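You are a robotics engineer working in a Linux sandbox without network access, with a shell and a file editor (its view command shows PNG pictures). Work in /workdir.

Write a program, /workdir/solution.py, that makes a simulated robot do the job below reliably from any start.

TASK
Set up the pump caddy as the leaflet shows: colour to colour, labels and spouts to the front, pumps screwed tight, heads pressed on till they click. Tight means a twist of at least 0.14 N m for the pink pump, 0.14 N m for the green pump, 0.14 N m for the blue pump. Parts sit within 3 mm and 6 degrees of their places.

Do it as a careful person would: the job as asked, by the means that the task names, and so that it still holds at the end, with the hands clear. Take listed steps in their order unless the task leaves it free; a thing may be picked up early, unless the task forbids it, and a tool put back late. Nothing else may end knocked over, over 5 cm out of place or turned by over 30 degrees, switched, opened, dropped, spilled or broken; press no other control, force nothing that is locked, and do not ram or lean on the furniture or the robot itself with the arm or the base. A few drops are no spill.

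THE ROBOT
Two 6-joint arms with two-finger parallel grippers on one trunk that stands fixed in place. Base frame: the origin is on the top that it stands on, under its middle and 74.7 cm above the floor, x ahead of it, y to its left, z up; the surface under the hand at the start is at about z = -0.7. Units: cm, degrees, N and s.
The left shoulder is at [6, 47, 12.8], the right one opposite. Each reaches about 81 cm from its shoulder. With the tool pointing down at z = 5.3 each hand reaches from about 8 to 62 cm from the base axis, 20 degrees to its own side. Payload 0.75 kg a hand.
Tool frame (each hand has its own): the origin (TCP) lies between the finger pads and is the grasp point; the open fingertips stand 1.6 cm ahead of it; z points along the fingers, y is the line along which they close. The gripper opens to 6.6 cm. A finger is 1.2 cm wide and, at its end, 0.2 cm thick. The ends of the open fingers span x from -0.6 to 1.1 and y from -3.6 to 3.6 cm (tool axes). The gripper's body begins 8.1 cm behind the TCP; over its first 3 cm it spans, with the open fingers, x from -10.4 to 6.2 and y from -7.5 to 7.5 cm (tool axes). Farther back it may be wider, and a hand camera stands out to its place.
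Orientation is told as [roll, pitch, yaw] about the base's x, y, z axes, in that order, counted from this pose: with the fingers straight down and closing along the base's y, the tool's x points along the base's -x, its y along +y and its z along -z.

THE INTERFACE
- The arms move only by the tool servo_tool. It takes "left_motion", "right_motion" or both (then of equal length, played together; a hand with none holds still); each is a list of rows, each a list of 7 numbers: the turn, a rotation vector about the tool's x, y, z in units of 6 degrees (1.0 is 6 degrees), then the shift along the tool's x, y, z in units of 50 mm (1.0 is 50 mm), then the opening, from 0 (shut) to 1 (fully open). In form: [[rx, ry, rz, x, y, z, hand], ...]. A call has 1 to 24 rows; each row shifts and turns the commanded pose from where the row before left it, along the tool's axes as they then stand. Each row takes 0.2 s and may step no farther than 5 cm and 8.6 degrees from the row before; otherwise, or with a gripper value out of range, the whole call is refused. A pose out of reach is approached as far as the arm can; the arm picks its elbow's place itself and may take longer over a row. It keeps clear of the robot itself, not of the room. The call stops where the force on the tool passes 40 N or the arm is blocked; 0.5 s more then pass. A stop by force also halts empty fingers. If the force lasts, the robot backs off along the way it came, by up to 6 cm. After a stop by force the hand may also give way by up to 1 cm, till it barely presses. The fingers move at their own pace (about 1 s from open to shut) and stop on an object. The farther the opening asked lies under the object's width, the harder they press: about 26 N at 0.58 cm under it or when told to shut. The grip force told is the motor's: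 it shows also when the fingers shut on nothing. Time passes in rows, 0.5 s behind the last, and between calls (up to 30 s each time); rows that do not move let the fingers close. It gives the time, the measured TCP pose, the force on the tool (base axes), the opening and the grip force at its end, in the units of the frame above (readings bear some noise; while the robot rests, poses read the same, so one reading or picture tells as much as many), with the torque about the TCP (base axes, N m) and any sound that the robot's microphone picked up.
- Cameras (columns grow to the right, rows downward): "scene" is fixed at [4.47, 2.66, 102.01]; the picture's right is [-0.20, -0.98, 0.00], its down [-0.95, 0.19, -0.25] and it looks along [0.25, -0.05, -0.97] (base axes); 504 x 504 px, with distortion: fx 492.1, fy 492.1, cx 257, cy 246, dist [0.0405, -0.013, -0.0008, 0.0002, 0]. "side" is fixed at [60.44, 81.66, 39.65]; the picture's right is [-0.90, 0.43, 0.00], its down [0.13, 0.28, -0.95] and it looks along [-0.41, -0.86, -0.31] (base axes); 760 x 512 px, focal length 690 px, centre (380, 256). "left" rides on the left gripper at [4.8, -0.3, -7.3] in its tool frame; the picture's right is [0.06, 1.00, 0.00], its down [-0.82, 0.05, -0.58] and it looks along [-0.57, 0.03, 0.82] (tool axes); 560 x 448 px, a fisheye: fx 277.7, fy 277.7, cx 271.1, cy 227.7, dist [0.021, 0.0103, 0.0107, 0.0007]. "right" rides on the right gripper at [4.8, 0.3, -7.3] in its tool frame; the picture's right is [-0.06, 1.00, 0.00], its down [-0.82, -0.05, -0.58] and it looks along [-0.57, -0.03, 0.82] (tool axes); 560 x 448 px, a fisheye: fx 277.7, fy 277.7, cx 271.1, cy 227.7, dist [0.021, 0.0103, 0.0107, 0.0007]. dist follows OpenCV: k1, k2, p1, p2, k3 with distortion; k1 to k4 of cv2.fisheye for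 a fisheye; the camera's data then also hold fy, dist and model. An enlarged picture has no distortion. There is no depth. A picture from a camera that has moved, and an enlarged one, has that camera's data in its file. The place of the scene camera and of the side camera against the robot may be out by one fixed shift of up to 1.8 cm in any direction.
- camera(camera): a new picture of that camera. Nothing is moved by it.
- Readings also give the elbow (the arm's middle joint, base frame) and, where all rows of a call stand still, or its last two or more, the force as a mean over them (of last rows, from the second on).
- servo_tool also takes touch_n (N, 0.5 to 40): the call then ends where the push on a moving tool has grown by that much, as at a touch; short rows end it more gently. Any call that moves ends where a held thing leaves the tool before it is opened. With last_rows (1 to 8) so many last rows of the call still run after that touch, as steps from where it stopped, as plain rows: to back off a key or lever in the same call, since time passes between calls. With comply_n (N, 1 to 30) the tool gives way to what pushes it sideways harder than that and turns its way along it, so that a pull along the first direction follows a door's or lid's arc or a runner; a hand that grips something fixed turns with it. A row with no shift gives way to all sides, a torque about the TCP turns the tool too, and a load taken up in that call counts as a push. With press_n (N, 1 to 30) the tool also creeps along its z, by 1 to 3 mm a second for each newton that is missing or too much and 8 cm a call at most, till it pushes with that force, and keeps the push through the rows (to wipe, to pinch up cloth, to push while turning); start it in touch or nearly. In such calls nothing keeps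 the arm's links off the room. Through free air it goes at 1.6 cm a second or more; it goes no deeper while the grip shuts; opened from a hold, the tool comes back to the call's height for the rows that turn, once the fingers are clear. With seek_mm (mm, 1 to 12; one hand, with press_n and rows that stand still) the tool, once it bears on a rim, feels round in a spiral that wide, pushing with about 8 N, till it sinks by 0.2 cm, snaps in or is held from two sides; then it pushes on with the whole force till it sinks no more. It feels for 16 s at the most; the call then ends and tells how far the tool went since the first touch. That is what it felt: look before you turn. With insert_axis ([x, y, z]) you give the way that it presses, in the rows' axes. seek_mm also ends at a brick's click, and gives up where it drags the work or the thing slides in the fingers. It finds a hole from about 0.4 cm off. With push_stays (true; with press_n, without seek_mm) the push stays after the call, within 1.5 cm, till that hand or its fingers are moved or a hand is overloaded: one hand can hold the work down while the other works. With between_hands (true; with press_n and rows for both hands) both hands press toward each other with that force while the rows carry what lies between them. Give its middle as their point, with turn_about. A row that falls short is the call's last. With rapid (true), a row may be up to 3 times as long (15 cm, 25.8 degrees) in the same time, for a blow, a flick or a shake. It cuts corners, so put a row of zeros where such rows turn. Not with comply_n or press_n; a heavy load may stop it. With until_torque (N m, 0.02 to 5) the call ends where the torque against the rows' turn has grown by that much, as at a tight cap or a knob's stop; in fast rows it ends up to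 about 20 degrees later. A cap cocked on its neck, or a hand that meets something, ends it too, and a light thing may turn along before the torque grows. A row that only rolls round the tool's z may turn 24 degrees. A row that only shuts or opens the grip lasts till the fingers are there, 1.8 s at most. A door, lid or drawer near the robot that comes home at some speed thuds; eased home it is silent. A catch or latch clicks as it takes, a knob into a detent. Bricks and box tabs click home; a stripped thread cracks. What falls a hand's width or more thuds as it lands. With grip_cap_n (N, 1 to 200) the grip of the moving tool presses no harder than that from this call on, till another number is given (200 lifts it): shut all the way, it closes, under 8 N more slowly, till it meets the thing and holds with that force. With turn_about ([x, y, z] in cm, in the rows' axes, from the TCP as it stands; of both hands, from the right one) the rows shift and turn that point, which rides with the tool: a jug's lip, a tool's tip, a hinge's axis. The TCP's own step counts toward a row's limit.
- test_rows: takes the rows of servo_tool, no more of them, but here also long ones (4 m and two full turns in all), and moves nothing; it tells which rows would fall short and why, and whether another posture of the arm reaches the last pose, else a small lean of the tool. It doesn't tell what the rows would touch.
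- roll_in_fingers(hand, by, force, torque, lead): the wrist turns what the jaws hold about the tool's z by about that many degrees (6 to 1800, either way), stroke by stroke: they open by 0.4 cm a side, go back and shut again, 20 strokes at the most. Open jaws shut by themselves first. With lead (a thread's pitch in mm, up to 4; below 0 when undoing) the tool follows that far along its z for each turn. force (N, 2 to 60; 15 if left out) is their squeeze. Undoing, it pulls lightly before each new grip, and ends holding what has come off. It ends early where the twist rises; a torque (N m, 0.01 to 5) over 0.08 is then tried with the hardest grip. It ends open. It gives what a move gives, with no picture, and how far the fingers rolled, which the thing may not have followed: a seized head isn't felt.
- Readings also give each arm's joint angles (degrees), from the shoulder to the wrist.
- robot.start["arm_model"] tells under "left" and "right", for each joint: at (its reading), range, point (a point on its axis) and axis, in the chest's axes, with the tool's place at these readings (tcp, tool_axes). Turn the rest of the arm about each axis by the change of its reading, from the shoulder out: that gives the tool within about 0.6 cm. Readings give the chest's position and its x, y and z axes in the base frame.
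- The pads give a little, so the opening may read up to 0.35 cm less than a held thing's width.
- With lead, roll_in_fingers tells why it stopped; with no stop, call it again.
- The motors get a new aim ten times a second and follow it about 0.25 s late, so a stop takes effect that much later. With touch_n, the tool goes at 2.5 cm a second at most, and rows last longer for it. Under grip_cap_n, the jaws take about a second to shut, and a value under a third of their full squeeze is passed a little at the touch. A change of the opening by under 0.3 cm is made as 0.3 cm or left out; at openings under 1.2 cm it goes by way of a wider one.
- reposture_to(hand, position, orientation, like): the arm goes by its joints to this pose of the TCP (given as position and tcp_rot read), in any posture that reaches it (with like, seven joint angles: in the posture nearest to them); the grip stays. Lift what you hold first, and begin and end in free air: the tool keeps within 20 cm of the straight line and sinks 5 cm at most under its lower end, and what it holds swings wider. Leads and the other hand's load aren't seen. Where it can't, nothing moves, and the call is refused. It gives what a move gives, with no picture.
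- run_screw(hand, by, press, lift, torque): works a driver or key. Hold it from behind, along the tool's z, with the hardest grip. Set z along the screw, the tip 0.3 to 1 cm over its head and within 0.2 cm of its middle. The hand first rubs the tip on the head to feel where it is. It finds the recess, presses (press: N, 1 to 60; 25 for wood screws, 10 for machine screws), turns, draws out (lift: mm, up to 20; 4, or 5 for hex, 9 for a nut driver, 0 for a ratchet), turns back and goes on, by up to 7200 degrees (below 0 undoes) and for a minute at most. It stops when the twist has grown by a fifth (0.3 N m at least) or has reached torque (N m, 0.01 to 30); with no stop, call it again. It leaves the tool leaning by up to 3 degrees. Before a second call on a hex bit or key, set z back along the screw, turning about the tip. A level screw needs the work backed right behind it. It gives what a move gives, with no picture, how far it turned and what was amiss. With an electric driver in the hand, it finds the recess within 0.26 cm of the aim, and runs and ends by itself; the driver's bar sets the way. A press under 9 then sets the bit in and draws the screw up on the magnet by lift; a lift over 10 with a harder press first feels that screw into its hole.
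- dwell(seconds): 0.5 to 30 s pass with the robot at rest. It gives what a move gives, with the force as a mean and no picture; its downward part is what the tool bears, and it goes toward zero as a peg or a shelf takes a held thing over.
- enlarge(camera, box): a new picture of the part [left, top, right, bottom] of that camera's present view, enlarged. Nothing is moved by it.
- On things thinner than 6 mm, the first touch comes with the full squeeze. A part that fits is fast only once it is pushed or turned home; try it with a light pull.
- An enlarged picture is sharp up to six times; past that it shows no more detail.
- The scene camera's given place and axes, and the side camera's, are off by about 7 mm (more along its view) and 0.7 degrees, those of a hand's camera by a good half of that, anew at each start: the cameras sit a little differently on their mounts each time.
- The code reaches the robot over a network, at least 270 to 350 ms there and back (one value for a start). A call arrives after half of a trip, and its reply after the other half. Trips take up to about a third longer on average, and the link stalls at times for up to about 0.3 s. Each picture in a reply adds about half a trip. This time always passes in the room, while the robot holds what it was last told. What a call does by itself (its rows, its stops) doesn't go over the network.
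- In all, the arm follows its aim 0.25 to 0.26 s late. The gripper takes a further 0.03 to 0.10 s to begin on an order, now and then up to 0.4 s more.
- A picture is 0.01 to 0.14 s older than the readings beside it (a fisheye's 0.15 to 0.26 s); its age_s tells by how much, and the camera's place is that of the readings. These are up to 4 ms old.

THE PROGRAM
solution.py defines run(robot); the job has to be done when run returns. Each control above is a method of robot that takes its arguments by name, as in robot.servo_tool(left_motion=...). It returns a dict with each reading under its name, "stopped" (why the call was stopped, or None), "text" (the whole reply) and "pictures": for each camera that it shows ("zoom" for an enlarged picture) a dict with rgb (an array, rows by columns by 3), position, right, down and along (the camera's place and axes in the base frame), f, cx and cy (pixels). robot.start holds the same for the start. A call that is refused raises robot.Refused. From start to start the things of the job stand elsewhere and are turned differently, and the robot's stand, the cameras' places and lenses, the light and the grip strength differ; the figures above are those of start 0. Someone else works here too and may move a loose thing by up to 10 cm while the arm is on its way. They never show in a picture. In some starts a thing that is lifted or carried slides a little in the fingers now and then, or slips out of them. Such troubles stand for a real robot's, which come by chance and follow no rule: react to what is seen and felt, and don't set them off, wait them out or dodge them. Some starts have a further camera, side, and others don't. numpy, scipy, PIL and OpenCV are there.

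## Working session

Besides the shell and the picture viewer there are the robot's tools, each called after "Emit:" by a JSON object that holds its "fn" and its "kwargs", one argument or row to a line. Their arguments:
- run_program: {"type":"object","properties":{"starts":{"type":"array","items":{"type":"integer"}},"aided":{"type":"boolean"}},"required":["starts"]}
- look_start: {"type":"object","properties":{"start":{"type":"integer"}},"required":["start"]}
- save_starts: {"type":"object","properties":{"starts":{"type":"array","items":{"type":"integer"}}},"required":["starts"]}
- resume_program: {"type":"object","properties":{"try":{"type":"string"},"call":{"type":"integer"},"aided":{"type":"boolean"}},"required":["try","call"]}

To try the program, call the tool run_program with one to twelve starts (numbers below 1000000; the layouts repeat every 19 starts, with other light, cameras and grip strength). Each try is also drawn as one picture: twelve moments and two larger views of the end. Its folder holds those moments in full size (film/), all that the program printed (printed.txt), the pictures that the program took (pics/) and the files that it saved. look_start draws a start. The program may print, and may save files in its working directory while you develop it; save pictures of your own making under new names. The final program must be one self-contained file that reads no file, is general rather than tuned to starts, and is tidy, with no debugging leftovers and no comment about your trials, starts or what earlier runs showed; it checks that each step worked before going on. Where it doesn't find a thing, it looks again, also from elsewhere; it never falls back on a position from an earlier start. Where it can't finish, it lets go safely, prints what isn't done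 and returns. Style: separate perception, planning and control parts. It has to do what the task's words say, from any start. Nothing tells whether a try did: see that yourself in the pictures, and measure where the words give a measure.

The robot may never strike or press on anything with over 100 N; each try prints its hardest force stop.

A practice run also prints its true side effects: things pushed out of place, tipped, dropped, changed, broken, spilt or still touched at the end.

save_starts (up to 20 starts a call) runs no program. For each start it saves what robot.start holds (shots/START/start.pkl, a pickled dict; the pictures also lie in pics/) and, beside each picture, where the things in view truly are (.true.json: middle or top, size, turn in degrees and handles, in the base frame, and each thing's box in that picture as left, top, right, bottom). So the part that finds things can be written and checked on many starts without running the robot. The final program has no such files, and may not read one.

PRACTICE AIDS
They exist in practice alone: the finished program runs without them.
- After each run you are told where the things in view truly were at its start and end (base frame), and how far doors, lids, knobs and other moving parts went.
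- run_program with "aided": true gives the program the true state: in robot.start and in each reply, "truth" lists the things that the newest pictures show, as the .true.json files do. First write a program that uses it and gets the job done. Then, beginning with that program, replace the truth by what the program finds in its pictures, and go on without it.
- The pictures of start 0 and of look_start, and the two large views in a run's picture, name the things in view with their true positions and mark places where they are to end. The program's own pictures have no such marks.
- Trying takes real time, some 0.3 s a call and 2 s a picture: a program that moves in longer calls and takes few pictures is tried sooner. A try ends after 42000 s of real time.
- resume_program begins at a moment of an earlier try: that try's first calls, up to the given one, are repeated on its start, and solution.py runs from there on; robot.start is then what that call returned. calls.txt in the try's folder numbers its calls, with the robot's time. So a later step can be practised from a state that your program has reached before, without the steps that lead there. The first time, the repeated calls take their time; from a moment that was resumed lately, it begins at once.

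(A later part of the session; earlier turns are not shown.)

```bash
cd /workdir && ls runs | tail -15 && wc -l src/*
```

```text
031_start439
031_start440
031_start441
031_start442
031_start443
035_start213
035_start397
035_start413
035_start441
036_start413
036_start441
036_start443
036_start444
036_start445
036_start446
    34 src/00_head.py
   173 src/10_geometry.py
   225 src/20_models.py
   358 src/25_parts.py
   291 src/30_vision.py
   167 src/32_search.py
    84 src/35_calib.py
   328 src/40_sight.py
   302 src/50_planning.py
   251 src/60_control.py
   541 src/70_task.py
  2754 total
```

```bash
cd /workdir && grep -nE "TROUBLE|not where|no arm|inspect|examine" runs/036_start441/log.txt | cut -c1-220 | head -60; cat runs/036_start441/printed.txt | tail -20 | cut -c1-200
```

```text
156:[95 188] inspect trough True True False (array([-0.10, -3.38,  2.73]), '-0.1')
275:[192 398] inspect pink bottle True True False (array([-7.30,  2.68,  0.80]), '-0.3')
278:[192 398] inspect green bottle True True False (array([-0.04,  2.74,  0.73]), '0.6')
282:[192 398] inspect blue bottle True True False (array([ 7.31,  2.69,  0.78]), '1.3')
555:[495 954] inspect pink pump True True False (array([-7.07,  2.65, 10.16]), '149.7')
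557:[495 954] inspect green pump True True False (array([-0.02,  2.68, 10.07]), '150.5')
559:[495 954] inspect blue pump True True False (array([  7.20,   2.67,  10.08]), '136.3')
565:[498 975] TROUBLE pink head the pink head is not where it was
574:[509 996] inspect trough True True False (array([-0.01, -3.34,  2.60]), '-0.0')
578:[509 996] inspect pink bottle True True False (array([-7.20,  2.70,  0.85]), '-2.8')
581:[509 996] inspect green bottle True True False (array([-0.05,  2.73,  0.84]), '-2.7')
584:[509 996] inspect blue bottle True True False (array([ 7.21,  2.74,  0.83]), '-2.7')
606:[511 1001] examine pink head None
628:[513 1009] examine pink head None
653:[516 1021] examine pink head (array([22.21, -1.93, -0.01]), array([ 0.00,  0.00,  1.00]))
654:[516 1021] TROUBLE pink head no arm can bring the pink head to its place
659:[525 1069] inspect trough True True False (array([ 0.01, -3.35,  2.62]), '-0.1')
662:[525 1069] inspect pink bottle True True False (array([-7.19,  2.74,  0.83]), '-1.9')
665:[525 1069] inspect green bottle True True False (array([ 0.04,  2.76,  0.81]), '-1.9')
669:[525 1069] inspect blue bottle True True False (array([ 7.25,  2.77,  0.80]), '-1.3')
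691:[529 1080] examine pink head None
713:[531 1089] examine pink head None
736:[534 1101] examine pink head (array([22.22, -1.95, -0.05]), array([ 0.00,  0.00,  1.00]))
737:[534 1101] TROUBLE pink head no arm can bring the pink head to its place
743:[543 1149] inspect trough True True False (array([ 0.02, -3.34,  2.62]), '-0.1')
746:[543 1149] inspect pink bottle True True False (array([-7.19,  2.74,  0.83]), '-1.9')
749:[543 1149] inspect green bottle True True False (array([ 0.06,  2.78,  0.78]), '-1.7')
753:[543 1149] inspect blue bottle True True False (array([ 7.28,  2.79,  0.78]), '-1.2')
775:[547 1160] examine pink head None
797:[549 1169] examine pink head None
820:[552 1181] examine pink head (array([22.23, -1.95, -0.08]), array([ 0.00,  0.00,  1.00]))
821:[552 1181] TROUBLE pink head no arm can bring the pink head to its place
1059:[789 1680] inspect pink head True True False (array([-7.34,  2.69, 12.45]), '0.1')
1061:[789 1680] inspect green head True True False (array([-0.00,  2.66, 12.36]), '1.1')
1063:[789 1680] inspect blue head True True False (array([  7.36,   2.76,  12.37]), '0.5')
Setback: the pink head is not where it was.
Setback: no arm can bring the pink head to its place.
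Setback: no arm can bring the pink head to its place.
Setback: no arm can bring the pink head to its place.
The pump caddy is set up. Twist read on the pumps: pink 0.31, green 0.25, blue 0.27 N m.
```

```bash
cd /workdir && sed -n 559,660p runs/036_start441/log.txt | cut -c1-200
```

```text
[495 954] inspect blue pump True True False (array([  7.20,   2.67,  10.08]), '136.3')
[495 954] LEG pink head right lean 0 at [ 0.00  0.00  1.75] cost 5.22 False [ 12.52  16.00   0.00]
[498 975] fix right sup 1.00 n 20 [-0.02 -0.02 -0.00 -0.02 -0.00  0.03]
[498 975] measure pink head sup 0.00 n 0 [ 0.00 -0.00  0.00 -0.00 -0.00  0.01] at [17.79  1.94 -0.03]
[498 975] measure pink head sup 0.00 n 0 [ 0.01 -0.00  0.00  0.00 -0.00  0.01] at [17.80  1.94 -0.03]
[498 975] measure pink head sup 0.00 n 0 [ 0.00 -0.00  0.00  0.01  0.01  0.02] at [17.79  1.94 -0.03]
[498 975] TROUBLE pink head the pink head is not where it was
[504 986] measure caddy sup 0.48 n 89 [-0.00 -0.01  0.00 -0.00  0.00  0.01] at [-0.00 -0.01  0.00]
[504 986] measure caddy sup 0.58 n 99 [-0.02  0.43 -0.00 -0.00 -0.00 -0.51] at [-0.02  0.43 -0.00]
[505 986] measure pink head sup 0.90 n 70 [-0.10  0.03 -0.01  0.01  0.02  2.02] at [22.16 -1.98 -0.01]
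[505 986] pink head cand 0.82 sup 0.90 [22.16 -1.98 -0.01] [ 0.00  0.00  1.00]
[505 986] measure pink head sup 0.90 n 70 [-0.35 -0.05 -0.06  0.02  0.02  4.50] at [22.19 -1.99 -0.06]
[505 986] pink head cand 0.77 sup 0.90 [22.19 -1.99 -0.06] [ 0.00  0.00  1.00]
[509 996] fix right sup 0.83 n 132 [-0.01  0.07 -0.01 -0.02 -0.01 -0.02]
[509 996] measure trough sup 0.98 n 107 [ 0.09  0.04 -0.00 -0.22  0.18  0.01] at [-0.01 -3.34  2.60]
[509 996] inspect trough True True False (array([-0.01, -3.34,  2.60]), '-0.0')
[509 996] measure pink bottle sup 1.00 n 32 [-0.03  0.07  0.05 -0.11  0.00 -2.55] at [-7.20  2.70  0.85]
[509 996] pink bottle side 0 coloured 0.00 facing 0.46
[509 996] pink bottle side 1 coloured 0.99 facing 0.54
[509 996] inspect pink bottle True True False (array([-7.20,  2.70,  0.85]), '-2.8')
[509 996] measure green bottle sup 0.96 n 77 [ 0.06  0.11  0.04 -0.11  0.03 -3.31] at [-0.05  2.73  0.84]
[509 996] green bottle side 0 coloured 0.00 facing 0.55
[509 996] inspect green bottle True True False (array([-0.05,  2.73,  0.84]), '-2.7')
[509 996] measure blue bottle sup 1.00 n 87 [-0.06  0.12  0.03 -0.14  0.03 -3.97] at [ 7.21  2.74  0.83]
[509 996] blue bottle side 0 coloured 0.00 facing 0.62
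[509 996] inspect blue bottle True True False (array([ 7.21,  2.74,  0.83]), '-2.7')
[511 1001] fix right sup 0.61 n 6 [ 0.01  0.00 -0.01  0.00 -0.03 -0.02]
[511 1001] measure pink head sup 0.00 n 9 [-0.01  0.04  0.01  0.00  0.00 -0.08] at [22.15 -1.94 -0.00]
[511 1001] measure pink head sup 0.00 n 10 [-0.01  0.04  0.00  0.00  0.00 -0.03] at [22.15 -1.94 -0.00]
[511 1001] measure pink head sup 0.00 n 10 [-0.01  0.02  0.04 -0.14  0.45 -0.06] at [22.15 -1.96  0.03]
[511 1001] measure pink head sup 0.00 n 0 [ 0.00  0.00  0.00  0.00  0.00  0.00] at [-7.07  2.65 12.46]
[511 1001] measure pink head sup 0.00 n 0 [ 0.00  0.00  0.00  0.00  0.00  0.00] at [-7.07  2.65 12.46]
[511 1001] measure pink head sup 0.00 n 0 [ 0.00  0.00  0.00  0.00  0.00  0.00] at [-7.07  2.65 12.46]
[511 1001] measure pink head sup 0.00 n 9 [-0.11 -0.02 -0.09  0.20 -0.87 -0.03] at [21.82 -1.99  0.30]
[511 1001] measure pink head sup 0.00 n 9 [-0.05  0.17  0.07  0.67  0.54 -0.09] at [22.43 -1.83 -0.26]
[511 1001] measure pink head sup 0.00 n 9 [-0.02 -0.08  0.08  1.27  0.26  0.17] at [22.12 -2.34  0.11]
[511 1001] measure pink head sup 0.00 n 9 [ 0.00  0.20 -0.01 -0.10  0.13 -0.27] at [22.19 -1.50  0.02]
[511 1001] measure pink head sup 0.00 n 5 [ 0.23 -0.05 -0.07 -0.64 -0.81 -0.50] at [21.97 -0.39 -0.24]
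[511 1001] measure pink head sup 0.00 n 3 [ 0.40 -0.10 -0.14 -0.53 -1.91 -0.89] at [21.62 -0.37 -0.24]
[511 1001] measure pink head sup 0.00 n 6 [ 0.45 -0.09 -0.15 -1.32 -1.20 -2.53] at [21.84 -0.37 -0.26]
[511 1001] measure pink head sup 0.00 n 3 [ 0.31  0.03 -0.10 -0.14 -1.42 -0.92] at [20.75 -2.32 -0.49]
[511 1001] measure pink head sup 0.00 n 4 [ 0.43 -0.01 -0.14 -0.38 -1.88 -1.38] at [20.81 -2.35 -0.51]
[511 1001] measure pink head sup 0.00 n 4 [ 0.10  0.06 -0.02 -0.07 -0.20 -0.91] at [20.70 -2.26 -0.36]
[511 1001] measure pink head sup 0.00 n 4 [ 0.51 -0.27 -0.21 -1.68 -2.34 -1.53] at [21.62 -0.38 -0.26]
[511 1001] measure pink head sup 0.00 n 5 [ 0.16 -0.03 -0.06  0.10 -1.10  1.21] at [20.68 -0.64  0.14]
[511 1001] measure pink head sup 0.00 n 3 [ 0.30  0.00 -0.08 -0.65 -1.02 -0.61] at [21.83 -0.33 -0.11]
[511 1001] measure pink head sup 0.00 n 4 [ 0.10  0.05 -0.06 -0.27 -0.08 -1.79] at [19.60 -1.79 -0.12]
[511 1001] examine pink head None
[513 1009] fix right sup 0.91 n 27 [ 0.01  0.01 -0.02  0.03 -0.08 -0.00]
[513 1009] measure pink head sup 0.00 n 4 [-0.04  0.01  0.00  0.00  0.00 -0.02] at [22.12 -1.97 -0.00]
[513 1009] measure pink head sup 0.00 n 4 [-0.04  0.01  0.00 -0.00  0.00 -0.05] at [22.12 -1.97 -0.01]
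[513 1009] measure pink head sup 0.00 n 4 [-0.04  0.01  0.01 -0.04 -0.02 -0.05] at [22.13 -1.97  0.01]
[513 1009] measure pink head sup 0.00 n 0 [ 0.00  0.00  0.00  0.00  0.00  0.00] at [-7.07  2.65 12.46]
[513 1009] measure pink head sup 0.00 n 0 [ 0.00  0.00  0.00  0.00  0.00  0.00] at [-7.07  2.65 12.46]
[513 1009] measure pink head sup 0.00 n 0 [ 0.00  0.00  0.00  0.00  0.00  0.00] at [-7.07  2.65 12.46]
[513 1009] measure pink head sup 0.00 n 4 [-0.11  0.13  0.01 -0.19 -0.17 -0.13] at [21.82 -1.83  0.40]
[513 1009] measure pink head sup 0.00 n 4 [-0.12 -0.07  0.06 -0.05  0.12  0.10] at [22.37 -2.07 -0.28]
[513 1009] measure pink head sup 0.00 n 4 [-0.04 -0.11  0.03  0.09  0.01  0.21] at [22.11 -2.37  0.06]
[513 1009] measure pink head sup 0.00 n 4 [-0.05  0.12 -0.00 -0.20 -0.12 -0.27] at [22.14 -1.58  0.03]
[513 1009] measure pink head sup 0.00 n 6 [-0.02  0.01 -0.02 -0.28 -0.11 -0.64] at [19.87 -1.49  4.83]
[513 1009] measure pink head sup 0.00 n 11 [-0.03  0.01 -0.01 -1.45 -0.53 -0.19] at [19.17 -2.19  2.94]
[513 1009] measure pink head sup 0.00 n 7 [ 0.01 -0.12 -0.01  0.55 -0.15 -0.31] at [17.52 -2.74  0.25]
[513 1009] measure pink head sup 0.00 n 7 [ 0.04 -0.12 -0.06 -0.54 -1.24  0.96] at [18.74 -2.58  1.89]
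[513 1009] measure pink head sup 0.00 n 11 [-0.05  0.12 -0.05 -1.05 -0.88 -0.92] at [18.22 -1.87  2.72]
[513 1009] measure pink head sup 0.00 n 9 [ 0.05  0.01 -0.06  0.65 -0.14 -0.18] at [18.11 -2.40  1.27]
[513 1009] measure pink head sup 0.00 n 9 [-0.01 -0.09  0.00 -0.26  0.01 -0.09] at [17.01 -1.83  1.99]
[513 1009] measure pink head sup 0.00 n 5 [ 0.06 -0.15 -0.02  0.56 -0.11  0.30] at [17.69 -2.34  2.62]
[513 1009] measure pink head sup 0.00 n 1 [-0.04 -0.10  0.03  0.09  0.15  0.44] at [16.85 -1.98  1.36]
[513 1009] measure pink head sup 0.00 n 4 [ 0.01  0.06 -0.03  0.15 -0.25 -0.36] at [16.82 -2.05  2.22]
[513 1009] examine pink head None
[516 1021] fix right sup 0.99 n 26 [-0.01 -0.02  0.00 -0.02 -0.02  0.07]
[516 1021] measure pink head sup 0.69 n 24 [ 0.05  0.04 -0.01  0.00 -0.00 -0.68] at [22.21 -1.93 -0.01]
[516 1021] measure pink head sup 0.66 n 23 [ 0.05  0.04 -0.01 -0.00 -0.00 -0.78] at [22.22 -1.93 -0.01]
[516 1021] measure pink head sup 0.74 n 26 [ 0.06  0.04 -0.07 -0.32 -0.27 -0.69] at [22.23 -1.94 -0.07]
[516 1021] measure pink head sup 0.66 n 23 [ 0.08 -0.10 -0.00 -0.01 -0.01  1.02] at [22.22 -1.93 -0.00]
[516 1021] measure pink head sup 0.69 n 24 [ 0.08 -0.10 -0.01 -0.00 -0.00  1.18] at [22.21 -1.93 -0.01]
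[516 1021] measure pink head sup 0.71 n 25 [ 0.10 -0.11 -0.06 -0.14 -0.29  1.24] at [22.23 -1.94 -0.06]
[516 1021] measure pink head sup 0.00 n 0 [ 0.00  0.00  0.00  0.00  0.00  0.00] at [-7.07  2.65 12.46]
[516 1021] measure pink head sup 0.00 n 0 [ 0.00  0.00  0.00  0.00  0.00  0.00] at [-7.07  2.65 12.46]
[516 1021] measure pink head sup 0.00 n 0 [ 0.00  0.00  0.00  0.00  0.00  0.00] at [-7.07  2.65 12.46]
[516 1021] measure pink head sup 0.72 n 26 [ 0.12  0.05 -0.53 -0.58 -8.17  0.21] at [22.05 -1.91 -0.14]
[516 1021] measure pink head sup 0.83 n 29 [ 0.21  0.04 -0.04  0.04  0.41 -1.72] at [22.70 -1.96 -0.37]
[516 1021] measure pink head sup 0.77 n 27 [ 0.12 -0.04 -0.33  1.72 -1.40 -0.49] at [22.27 -2.30 -0.30]
[516 1021] measure pink head sup 0.78 n 29 [ 0.13  0.21 -0.25 -0.40 -0.87 -0.75] at [22.31 -1.49 -0.22]
[516 1021] measure pink head sup 0.69 n 24 [ 0.01 -0.00  0.02 -0.40  1.03  0.72] at [23.13 -1.95  1.68]
[516 1021] measure pink head sup 0.56 n 19 [-0.07 -0.04  0.02  0.77  1.79 -0.82] at [23.71 -1.94 -0.77]
[516 1021] measure pink head sup 0.83 n 29 [ 0.01  0.13 -0.03 -2.77 -0.04 -0.38] at [23.13 -1.86  2.09]
[516 1021] measure pink head sup 0.71 n 24 [ 0.11 -0.09  0.10  1.04  1.85 -1.37] at [23.07 -1.63  1.68]
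[516 1021] measure pink head sup 0.69 n 24 [ 0.05 -0.02 -0.17  1.93 -4.36 -0.26] at [22.04 -1.59 -1.07]
[516 1021] measure pink head sup 0.57 n 20 [ 0.00 -0.09  0.01 -0.33 -3.71  0.40] at [22.04 -2.02 -0.84]
[516 1021] measure pink head sup 0.41 n 15 [ 0.12  0.19 -0.05  1.76 -1.48  0.21] at [22.84 -2.71 -0.63]
[516 1021] measure pink head sup 0.54 n 20 [ 0.06  0.08 -0.00  2.56  0.41  1.44] at [23.49 -2.43  0.34]
[516 1021] measure pink head sup 0.69 n 25 [-0.04 -0.02 -0.03 -2.95 -1.58  2.16] at [22.35 -2.34  1.83]
[516 1021] measure pink head sup 0.57 n 21 [ 0.09 -0.10 -0.01 -0.78 -0.13 -2.59] at [23.55 -0.98 -0.59]
[516 1021] examine pink head (array([22.21, -1.93, -0.01]), array([ 0.00,  0.00,  1.00]))
[516 1021] TROUBLE pink head no arm can bring the pink head to its place
[522 1060] measure caddy sup 0.78 n 107 [ 0.00 -0.01 -0.00 -0.00  0.00  0.05] at [ 0.00 -0.01 -0.00]
[522 1060] measure caddy sup 0.61 n 114 [ 0.00  0.33 -0.00 -0.00  0.00 -0.05] at [ 0.00  0.33 -0.00]
[525 1069] fix left sup 0.92 n 134 [-0.00  0.06 -0.03 -0.07 -0.06  0.05]
[525 1069] measure trough sup 0.88 n 94 [ 0.02 -0.01  0.02 -0.08 -0.05 -0.03] at [ 0.01 -3.35  2.62]
[525 1069] inspect trough True True False (array([ 0.01, -3.35,  2.62]), '-0.1')
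[525 1069] measure pink bottle sup 0.99 n 87 [ 0.02  0.04  0.03  0.02  0.02  0.93] at [-7.19  2.74  0.83]
```

```bash
cd /workdir && cat src/70_task.py
```

```text
# ======================================================================================
# The job: getting about and looking
# ======================================================================================

class Station:
    """The arms and the cameras at the work place."""

    SEARCH_POINTS = ((0, 0), (18, 4), (-18, 4), (0, 14), (0, -13), (-34, 6), (33, 4), (20, -12), (-20, -12))

    def __init__(self, robot):
        self.robot = robot
        self.arms = [Arm(robot, side) for side in SIDES]
        self.scene = SceneCamera(robot)
        self.world, self.eyes = None, {}

    def go(self, arm, goal, margin=2.0):
        """Brings an arm to a posture, with the other arm out of the way."""
        if goal is None:
            raise Trouble(f"the {arm.side} arm cannot reach there")
        for other in self.arms:
            if other is not arm and goal is not PARKED:
                self.park(other)
        route = plan_route(arm, self.world, goal, margin)
        if route is None:
            raise Trouble(f"the {arm.side} arm has no free way")
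        arm.travel(route)
        arm.correction = np.eye(4)

    def park(self, *arms):
        for arm in arms:
            if not is_parked(arm):
                self.go(arm, PARKED)
                arm.forget_aim()  # a stop of the other arm changes this one's aim too

    def survey(self):
        self.park(*self.arms)
        self.scene.survey()

    def prepare(self):
        for arm in self.arms:
            arm.travel([PARKED])
        self.world = self.scene.find_caddy() or self.scene.find_caddy()
        if self.world is None:
            raise Trouble("the caddy is not to be seen")
        self.scene.survey()
        for arm in self.arms:
            arm.calibration = Calibration(arm.kinematics, self.world.base, arm.told_mount)
            self.eyes[arm] = HandCamera(self.robot, arm, self.world)
            self.calibrate(arm)
            self.world.base = arm.calibration.base
        self.survey()

    def calibrate(self, arm):
        """Looks at the caddy from postures as unlike as may be, to learn how the arm's readings err."""
        eye, used, good = self.eyes[arm], [], 0
        while good < 6 and len(used) < 10:
            first = good == 0
            slopes, distance, margin = ((15, 30), 27, 3.9) if first else ((10, 28, 45, 60), 21, 2.5)
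            views = plan_views([arm], self.world, CADDY_SIZE * Z, slopes, distance, margin)
            if not views:
                break
            view = max(views, key=lambda v: min([np.linalg.norm(v.posture - q) for q in used] + [90]) - 30 * v.cost)
            used.append(view.posture)
            self.go(arm, view.posture, margin - 0.4)
            picture = eye.shoot()
            if not arm.calibration.mount_sightings:
                eye.fix_mount()
            if eye.first_fix() if first else eye.fix_hand():
                good += 1
                eye.white = picture.white if eye.white is None else eye.white
        log("calib", arm.calibration.values[:12], arm.calibration.values[12:18], arm.calibration.values[18:])
        if good < 2:
            raise Trouble(f"the {arm.side} hand's camera does not make out the caddy")

    def look(self, arm):
        if arm.held and not arm.grips_load:
            raise Trouble(f"the {arm.held.name} has slipped from the fingers")
        self.eyes[arm].look()
        return self.eyes[arm]

    def look_round(self, target, slopes, distance, count, gain=lambda eye: 1.0):
        """Looks at a point from one place after another. Yields the camera that has looked."""
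        taken = []
        while len(taken) < count:
            view = best_view(plan_views(self.arms, self.world, target, slopes, distance), gain, taken)
            if view is None:
                return
            taken.append(view)
            view.arm.opening = FULL_OPENING
            self.go(view.arm, view.posture)
            yield self.look(view.arm)

    def examine(self, part):
        """Looks at a part from close by until two views agree on how it lies. If none do, it is lost."""
        for eye in self.look_round(part.last_seen, (15, 35), 21, 3):
            found = eye.search(part)
            log("examine", part.name, None if found is None else (found[:3, 3], found[2, :3]))
            if found is not None:
                agreed = abs(apply(found, part.shape.vertices) - apply(part.pose, part.shape.vertices)).max() < 0.9
                if not agreed:
                    part.lose()
                part.note(found)
                if isinstance(part, Bottle):
                    eye.read_label(part)
                if agreed:
                    return
        part.lose()

    def search(self, part):
        """Finds a part with the hand cameras: where it is thought to be, near its last place, all over the work top."""
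        if part.seated:
            self.inspect([part])
        elif part.pose is not None:
            self.examine(part)
        points = sorted(self.SEARCH_POINTS, key=lambda point: np.linalg.norm(point - part.last_seen[:2]))
        for point, count in [(part.last_seen[:2], 3)] + [(point, 1) for point in points]:
            for eye in self.look_round(np.r_[point, 4], (20, 45), 23, count) if part.pose is None else ():
                found = eye.search(part)
                if found is not None:
                    part.note(found)
                    self.examine(part)
                if part.pose is not None:
                    break
        if part.pose is None:
            raise Trouble(f"the {part.name} is not to be found")

    def take_stock(self, part):
        """After a mishap with a part: looks whether the other things have stayed in their places, and finds it."""
        self.survey()
        others = [other for other in self.world.parts
                  if other.seated and other.host is self.world.caddy and other is not part]
        if others:
            self.inspect(others)
        if part.host_in_place:
            self.search(part)

    def find_label(self, bottle):
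        """Looks at the sides of a standing bottle until it is known which one bears the label."""
        for eye in self.look_round(apply(bottle.pose, LABEL_HEIGHT * Z), (40, 52, 64), 20, 5,
                                   lambda point: bottle.shows_to(point, self.world.things(bottle))):
            eye.sight(bottle, bottle.pose)
            eye.read_label(bottle)
            if bottle.label_known:
                return

    def inspect(self, parts):
        """Looks at parts in the caddy; at those that do not show well or do not seem right, from elsewhere too."""
        doubted, unseen = list(parts), set(parts)

        def shown(part, point):
            return part.shows_to(point, self.world.things(part))

        middle = np.mean([part.last_seen for part in parts], axis=0)
        for eye in self.look_round(middle, (28, 45), 22, 3, lambda point: sum(shown(part, point) for part in doubted)):
            for part in list(doubted):
                found = eye.locate(part, part.pose, 0.13, 2.5)
                if found is not None:
                    part.note(found)
                    unseen.discard(part)
                    if isinstance(part, Bottle):
                        eye.read_label(part)
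                    if part.done and shown(part, eye.picture.pose[:3, 3]) > 0.5:
                        doubted.remove(part)
                log("inspect", part.name, found is not None, part.done, part in doubted, None if found is None else (found[:3, 3], "%.1f" % (yaw_of(found) / DEG)))
            if not doubted:
                break
        for part in unseen:
            part.lose()


# ======================================================================================
# The job: handling the parts
# ======================================================================================

class Fitter:
    """Takes the parts to their seats and fastens them there."""

    NUDGES = 0.15 * np.array([[0, 0, 0], [0, 0, 0], X, -X, Y, -Y])  # where to aim, try by try, at an opening
    WOUND_BACK, WOUND_ON, WRIST_END = -150.0, 138.0, 164.0  # the wrist's roll in screwing, degrees
    SHAKE = 14.0  # degrees by which the open hand rolls to and fro to come free of a part
    TWIST_RISE = 0.09  # N m
    TWIST_FREE, TWIST_TIGHT, TWIST_FULL = 0.12, 0.2, 0.25  # N m as read, with about 0.05 of the wrist's own friction
    CLICK_FORCES, HOME_FORCE = (14, 18, 22, 26, 30, 35), 26  # N

    def __init__(self, station):
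        self.station, self.arms, self.world = station, station.arms, station.world
        self.tried = collections.defaultdict(collections.Counter)  # for each part, how often each arm and grip was used
        self.setbacks = collections.Counter()  # how often each thing has gone wrong with each part

    # ---- taking and leaving

    def close_in(self, arm, part, grip, place):
        """Brings the open fingers round a resting part, looking on the way. Gives the part's pose."""
        arm.opening = opening_for(part, grip)
        self.station.go(arm, arm.solve(stand_off(arm, place @ grip.tool, part.approach)))
        place = self.station.look(arm).sight(part, place)
        arm.move(stand_off(arm, place @ grip.tool, part.approach - 1.5))
        place = self.station.look(arm).sight(part, place)
        lag = arm.push(backed(place @ grip.tool, 0.9))
        if lag > 0.7 or arm.push(place @ grip.tool) > max(0.45, lag + 0.3):
            raise Trouble(f"the fingers met something on their way to the {part.name}")
        arm.settle(place @ grip.tool, shift=0.1, turn=1.0 * DEG, tries=3)
        return place

    def shut(self, arm, part, grip):
        arm.grip = grip
        arm.set_opening(0.0)
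        log("gripped", part.name, arm.width, arm.reply[arm.side + "_grip_force"])
        if not arm.grips_load:
            raise Trouble(f"the fingers did not close on the {part.name}")

    def came_along(self, arm, part, tool):
        """Looks whether a part has moved with the hand since the tool was in that pose."""
        eye = self.station.look(arm)
        along = arm.tool @ inverse(tool) @ part.pose
        found = eye.locate(part, along)
        log("along?", part.name, None if found is None else (found - along)[:3, 3])
        return found is not None and np.linalg.norm((found - along)[:3, 3]) < 0.7

    def lift_off(self, arm, height):
        """Lifts the load, unless it lifts its bottle too. Tells whether it came free."""
        part, tool = arm.held, arm.tool
        if isinstance(part.host, Part) and part.over_seat(arm.load):
            arm.move(shifted(tool, 1.6 * Z))
            if self.came_along(arm, part.hosts[-2], tool):
                arm.push(tool)
                part.caught = True
                return False
        arm.move(shifted(tool, Z * height))
        return True

    def take(self, part, leg):
        arm = leg.arm
        place = self.close_in(arm, part, leg.grip, leg.start)
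        self.shut(arm, part, leg.grip)
        tool = arm.tool
        arm.held, arm.hold, part.seated = part, inverse(tool) @ place, False
        self.station.look(arm)
        if not self.lift_off(arm, part.lift(place)):
            raise Trouble(f"the {part.name} holds on to its bottle")
        if leg.grip.pinch and not self.came_along(arm, part, tool):
            raise Trouble(f"the {part.name} has not come with the fingers")

    def draw_back(self, arm, part):
        """Draws the open hand back from a part, and makes sure that the part does not come along on a finger."""
        tool = arm.tool
        clear = stand_off(arm, tool, part.approach)
        for shake in (part.clings, True, True):
            for way in (1, -1) if shake else ():
                arm.roll(way * math.copysign(self.SHAKE, self.WOUND_ON - arm.solve(tool) @ arm.kinematics.roll))
            arm.move(blend(tool, clear, 1.6 / part.approach))
            if not self.came_along(arm, part, tool):
                break
            log("CLINGS", part.name)
            arm.push(tool)
        arm.move(clear)

    def let_go(self, arm):
        """Opens the fingers, draws back and looks how the part has come to rest."""
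        part = arm.held
        arm.relax()
        part.pose, arm.held = arm.load, None
        arm.set_opening(opening_for(part, arm.grip))
        self.draw_back(arm, part)
        self.station.look(arm).sight(part, part.pose)

    @staticmethod
    def over(arm, end, height):
        """The tool's pose that holds the load so high over a pose."""
        return shifted(end, Z * height) @ inverse(arm.hold)

    def hover(self, arm, end, height, leading=0.0):
        """Holds the load right over its goal, most exactly at the height `leading` on its axis."""
        target = self.over(arm, end, height)
        arm.move(target)
        reach = np.linalg.norm(arm.held.shape.vertices[:, :2], axis=1).max()
        arm.settle(target, apply(arm.hold, Z * leading), turn=np.array([0.7 * DEG, 0.7 * DEG, 0.04 / reach]))

    def set_down(self, arm, end):
        """Leaves the load in a resting pose."""
        lift = arm.held.lift(end)
        self.station.go(arm, arm.solve(self.over(arm, end, lift + 0.8)))
        self.station.look(arm)
        self.hover(arm, end, lift - 0.8)
        for height in (0.5, 0.0, -0.4, -0.8):
            if arm.push(self.over(arm, end, height)) > 0.25 + max(height, 0):
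                break
        self.let_go(arm)

    # ---- putting in

    @staticmethod
    def bear_down(arm, part, target, force, point):
        """Presses a part down and listens for a head's click. Tells why the arm stopped, if it did."""
        stopped = arm.press(target, force, point)
        if arm.clicked and isinstance(part, Head):
            part.caught = True
        return stopped

    def sink(self, arm, end, height):
        """Lowers the load to a height over its goal, pressing if it sticks. Tells whether it got there."""
        part, target = arm.held, self.over(arm, end, height)
        arm.push(target)
        for share in (0.4, 1.0):
            if arm.tool[2, 3] - target[2, 3] > 0.15 + 0.15 * share:
                self.bear_down(arm, part, target, share * part.seating_force, apply(arm.hold, part.middle))
        log("sunk to", arm.load[:3, 3] - end[:3, 3], "of %.2f" % height)
        return part.caught or arm.tool[2, 3] - target[2, 3] < 0.33

    def enter(self, arm, end, gate):
        """Brings the load into the opening that it meets at this height. Gives the pose of the seat as found."""
        part = arm.held
        leading = part.shape.vertices[:, 2].min() + part.gates[0] - gate
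        for tries, nudge in enumerate(self.NUDGES):
            if tries and not self.lift_off(arm, 1.0):
                return end
            goal = shifted(end, nudge)
            arm.move(self.over(arm, goal, gate + 1.0))
            self.station.look(arm)
            self.hover(arm, goal, gate + 0.35, leading)
            if self.sink(arm, goal, gate - part.lead_in):
                return goal
        raise Trouble(f"the {part.name} does not go in")

    def insert(self, arm, end):
        """Puts the load in its seat."""
        part = arm.held
        turn, above = inverse(part.seat) @ end, self.over(arm, end, part.lift(end))
        if isinstance(part, Head):  # from right above, it would hide the stem
            above = shifted(above, 4 * above[:3, 1] * np.sign(above[:3, 1] @ (arm.shoulder - above[:3, 3])))
        self.station.go(arm, arm.solve(above))
        eye = self.station.look(arm)
        if eye.misses_caddy:
            raise Trouble("the caddy is not where it was")
        if isinstance(part.host, Part):
            found = eye.locate(part.host, part.host.pose, 0.1, 1.0)
            if found is not None:
                offset = np.clip((found - part.host.pose)[:3, 3], -0.2, 0.2)
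                part.host.pose = shifted(part.host.pose, offset * [1, 1, 0])
        end = part.seat @ turn
        for gate in part.gates:
            goal = self.enter(arm, end, gate)
        if isinstance(part, Head) and not arm.grip.lean:  # leaning, the wrist is too soft to press straight
            self.click_held(arm, goal)
        else:
            self.sink(arm, goal, part.proud - 0.1)
        self.let_go(arm)
        log("inserted", part.name, part.seated, part.fastened, part.pose[:3, 3])
        if not part.seated:
            raise Trouble(f"the {part.name} does not sit right")

    # ---- fastening

    def click(self, arm, head, home):
        """Presses a head ever harder until it has been heard to click and is down. `home` is the tool's pose then."""
        point, before = apply(inverse(home), head.seat[:3, 3]), math.inf
        for force in self.CLICK_FORCES:
            short = arm.tool[2, 3] - home[2, 3]
            is_down = head.caught and (short < 0.04 or before - short < 0.08 or force > self.HOME_FORCE)
            if is_down or short < -0.45 or self.bear_down(arm, head, home, force, point):
                break
            before = short
        head.fastened = head.caught

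    def click_held(self, arm, end):
        """Presses the held head on. It stays on its stem, also where the fingers slide down it."""
        head = arm.held
        self.click(arm, head, self.over(arm, end, 0.0))
        arm.hold = inverse(arm.tool) @ shifted(head.seat, Z * (0.0 if head.caught else head.proud))

    def click_from_above(self, arm, head, grip):
        """Presses on a head's top with the tips of the shut fingers."""
        home = head.seat @ pose(grip.tool[:3, :3], Z * HEAD_HEIGHT) @ pose(position=[-0.2, 0, -FINGERTIP])
        arm.set_opening(0.0)
        arm.move(shifted(home, Z * (head.proud + 0.8)))
        arm.settle(shifted(home, Z * (head.proud + 0.8)), shift=0.1, turn=1.0 * DEG, tries=3)
        arm.push(shifted(home, Z * head.proud / 2))
        self.click(arm, head, home)
        arm.move(stand_off(arm, head.seat @ grip.tool, head.approach))
        arm.set_opening(FULL_OPENING)
        self.station.look(arm).sight(head, head.seat if head.caught else head.pose)

    def press_on(self, head):
        """Grips a head on its stem from above, turns its spout to the front and presses it home."""
        arm, grip = plan_on_seat(self.arms, self.world, head, head.pressing_grips)
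        place = self.close_in(arm, head, grip, head.pose)
        self.shut(arm, head, grip)
        arm.held, arm.hold = head, inverse(arm.tool) @ place
        arm.push(self.over(arm, head.seat, head.height_over_seat))
        self.click_held(arm, head.seat)
        self.let_go(arm)
        if head.seated and not head.fastened:
            self.click_from_above(arm, head, grip)
            head.fastened = head.caught = head.caught or head.seated and head.height_over_seat < 0.2

    def stroke(self, arm, snug):
        """Turns the gripped collar on until it is tight or the wrist is at its end. Gives the greatest twist."""
        if not snug:
            arm.press(arm.tool, 2.5, np.zeros(3))
            stopped = arm.roll(self.WOUND_ON - arm.rolled, 12.0, until_torque=self.TWIST_RISE)
            log("stroke to %.0f twist %.2f" % (arm.rolled, arm.twist), arm.tool[:3, 3], arm.reply[arm.side + "_contact_force"], arm.width)
            if not stopped and arm.twist < self.TWIST_FREE:
                return arm.twist
        start, width, twists = arm.tool[:3, 3], arm.width, [0.0]
        while len(twists) < 12 and max(twists) < self.TWIST_FULL and arm.rolled < self.WRIST_END:
            arm.roll(4.0)
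            twists.append(arm.twist)
            log("  slice %.0f twist %.2f" % (arm.rolled, arm.twist), arm.tool[:3, 3] - start, arm.reply[arm.side + "_contact_force"], arm.width)
            slipping = np.linalg.norm(arm.tool[:3, 3] - start) > 0.25 or arm.width < width - 0.06
            if slipping or len(twists) > 4 and max(twists) < self.TWIST_FREE:
                break
        return max(twists)

    def tighten(self, pump):
        """Screws a pump down until it holds the twist in two grips running and its collar is at the shoulder."""
        arm, grip = plan_on_seat(self.arms, self.world, pump, pump.twisting_grips, self.WOUND_BACK)
        place = self.close_in(arm, pump, grip, pump.pose)
        yaw, held_twist = yaw_of(place), False
        for _ in range(12):
            begin = arm.rolled
            self.shut(arm, pump, grip)
            pump.twist = self.stroke(arm, held_twist)
            tight, turned = pump.twist >= self.TWIST_TIGHT, arm.rolled - begin
            arm.relax()
            arm.set_opening(opening_for(pump, grip))
            arm.roll(-turned)
            arm.reposture(arm.q)
            place = level_pose(*self.station.look(arm).sight(pump, place)[:3, 3], yaw)
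            log("STROKE turned %.0f tight %s height %.2f" % (turned, tight, pump.height_over_seat), place[:3, 3], truth_of(pump))
            pump.caught = pump.height_over_seat < pump.proud + 0.2
            pump.fastened = tight and held_twist and turned < 40 and pump.height_over_seat < 0.3
            if pump.fastened or not pump.seated:
                break
            held_twist = tight
            arm.settle(place @ grip.tool, shift=0.08, turn=np.array([0.7, 0.7, 5]) * DEG, tries=4)
        self.draw_back(arm, pump)

    # ---- one part from where it lies to done

    def advance(self, part):
        """Does the next thing that the part needs."""
        if isinstance(part, Bottle) and part.upright and not part.label_known:
            self.station.find_label(part)
        if not (part.seated or part.caught):
            leg = GripPlanner(self.arms, self.world, part).plan(self.tried[part])
            log("LEG", part.name, leg.arm.side, "lean", leg.grip.lean, "at", leg.grip.point, "cost %.2f" % leg.cost, leg.final, leg.end[:3, 3])
            self.tried[part][leg.arm, leg.grip] += 1
            self.take(part, leg)
            (self.insert if leg.final else self.set_down)(leg.arm, leg.end)
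        if (part.seated or part.caught) and not part.done:
            (self.tighten if isinstance(part, Pump) else self.press_on)(part)

    def free_hand(self, arm):
        """After a mishap: puts back what the hand still holds, and draws the hand clear."""
        part = arm.held
        if part and arm.grips_load and not part.caught:
            with contextlib.suppress(Trouble):
                height = part.lift(arm.load) - (arm.load - part.seat)[2, 3] if part.over_seat(arm.load) else 0.0
                if height <= 0 or self.lift_off(arm, height):
                    self.set_down(arm, part.pose)
        if arm.held:
            if arm.grips_load and not part.caught:
                self.lower_to_rest(arm)
            part.pose, arm.held = arm.load, None
            if not part.caught:
                part.lose()
        if not is_parked(arm):
            arm.relax()
            arm.set_opening(min(arm.width + 1.0, FULL_OPENING))
            for target in (backed(arm.tool, 4), backed(arm.tool, 2), shifted(arm.tool, 2 * Z)):
                with contextlib.suppress(Trouble):
                    arm.move(target)
                    break

    @staticmethod
    def lower_to_rest(arm):
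        """Lowers the load onto whatever is under it."""
        with contextlib.suppress(Trouble):
            while apply(arm.load, arm.held.shape.vertices)[:, 2].min() > -BOARD_THICKNESS:
                if arm.push(shifted(arm.tool, -Z)) > 0.7:
                    break

    def install(self, part, attempts=10):
        """Works on a part until it is done, or the same thing has gone wrong again and again."""
        unsure = False
        for _ in range(attempts):
            try:
                if unsure or part.pose is None:
                    self.station.take_stock(part)
                if part.host_in_place and not part.done:
                    self.advance(part)
                if part.done or not part.host_in_place:
                    return
                unsure = False
            except Trouble as trouble:
                print(f"Setback: {trouble}.")
                log("TROUBLE", part.name, trouble)
                for arm in self.arms:
                    self.free_hand(arm)
                self.setbacks[part, str(trouble)] += 1
                if self.setbacks[part, str(trouble)] > 2:
                    return
                unsure = True


def assemble(station):
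    """Takes the leaflet's steps in their order, and goes on only when a step has worked."""
    fitter, steps = Fitter(station), station.world.steps
    rounds = [0] * len(steps)
    while True:
        step = next((k for k, parts in enumerate(steps) if not all(part.done for part in parts)), None)
        if step is None or rounds[step] == 3:
            return
        rounds[step] += 1
        for part in far_seats_first(steps[step]):
            if not part.done:
                fitter.install(part)
        if all(part.done for part in steps[step]):
            station.inspect(steps[step])


def report(world):
    left = [part.name for part in world.parts if not part.done] if world else ["everything"]
    if left:
        print(f"Not done: {', '.join(left)}.")
    else:
        twists = ", ".join(f"{pump.colour} {pump.twist:.2f}" for pump in world.pumps)
        print(f"The pump caddy is set up. Twist read on the pumps: {twists} N m.")


def run(robot):
    station = Station(robot)
    try:
        station.prepare()
        assemble(station)
        station.park(*station.arms)
    except Trouble as trouble:
        print(f"Stopped: {trouble}.")
    report(station.world)
```

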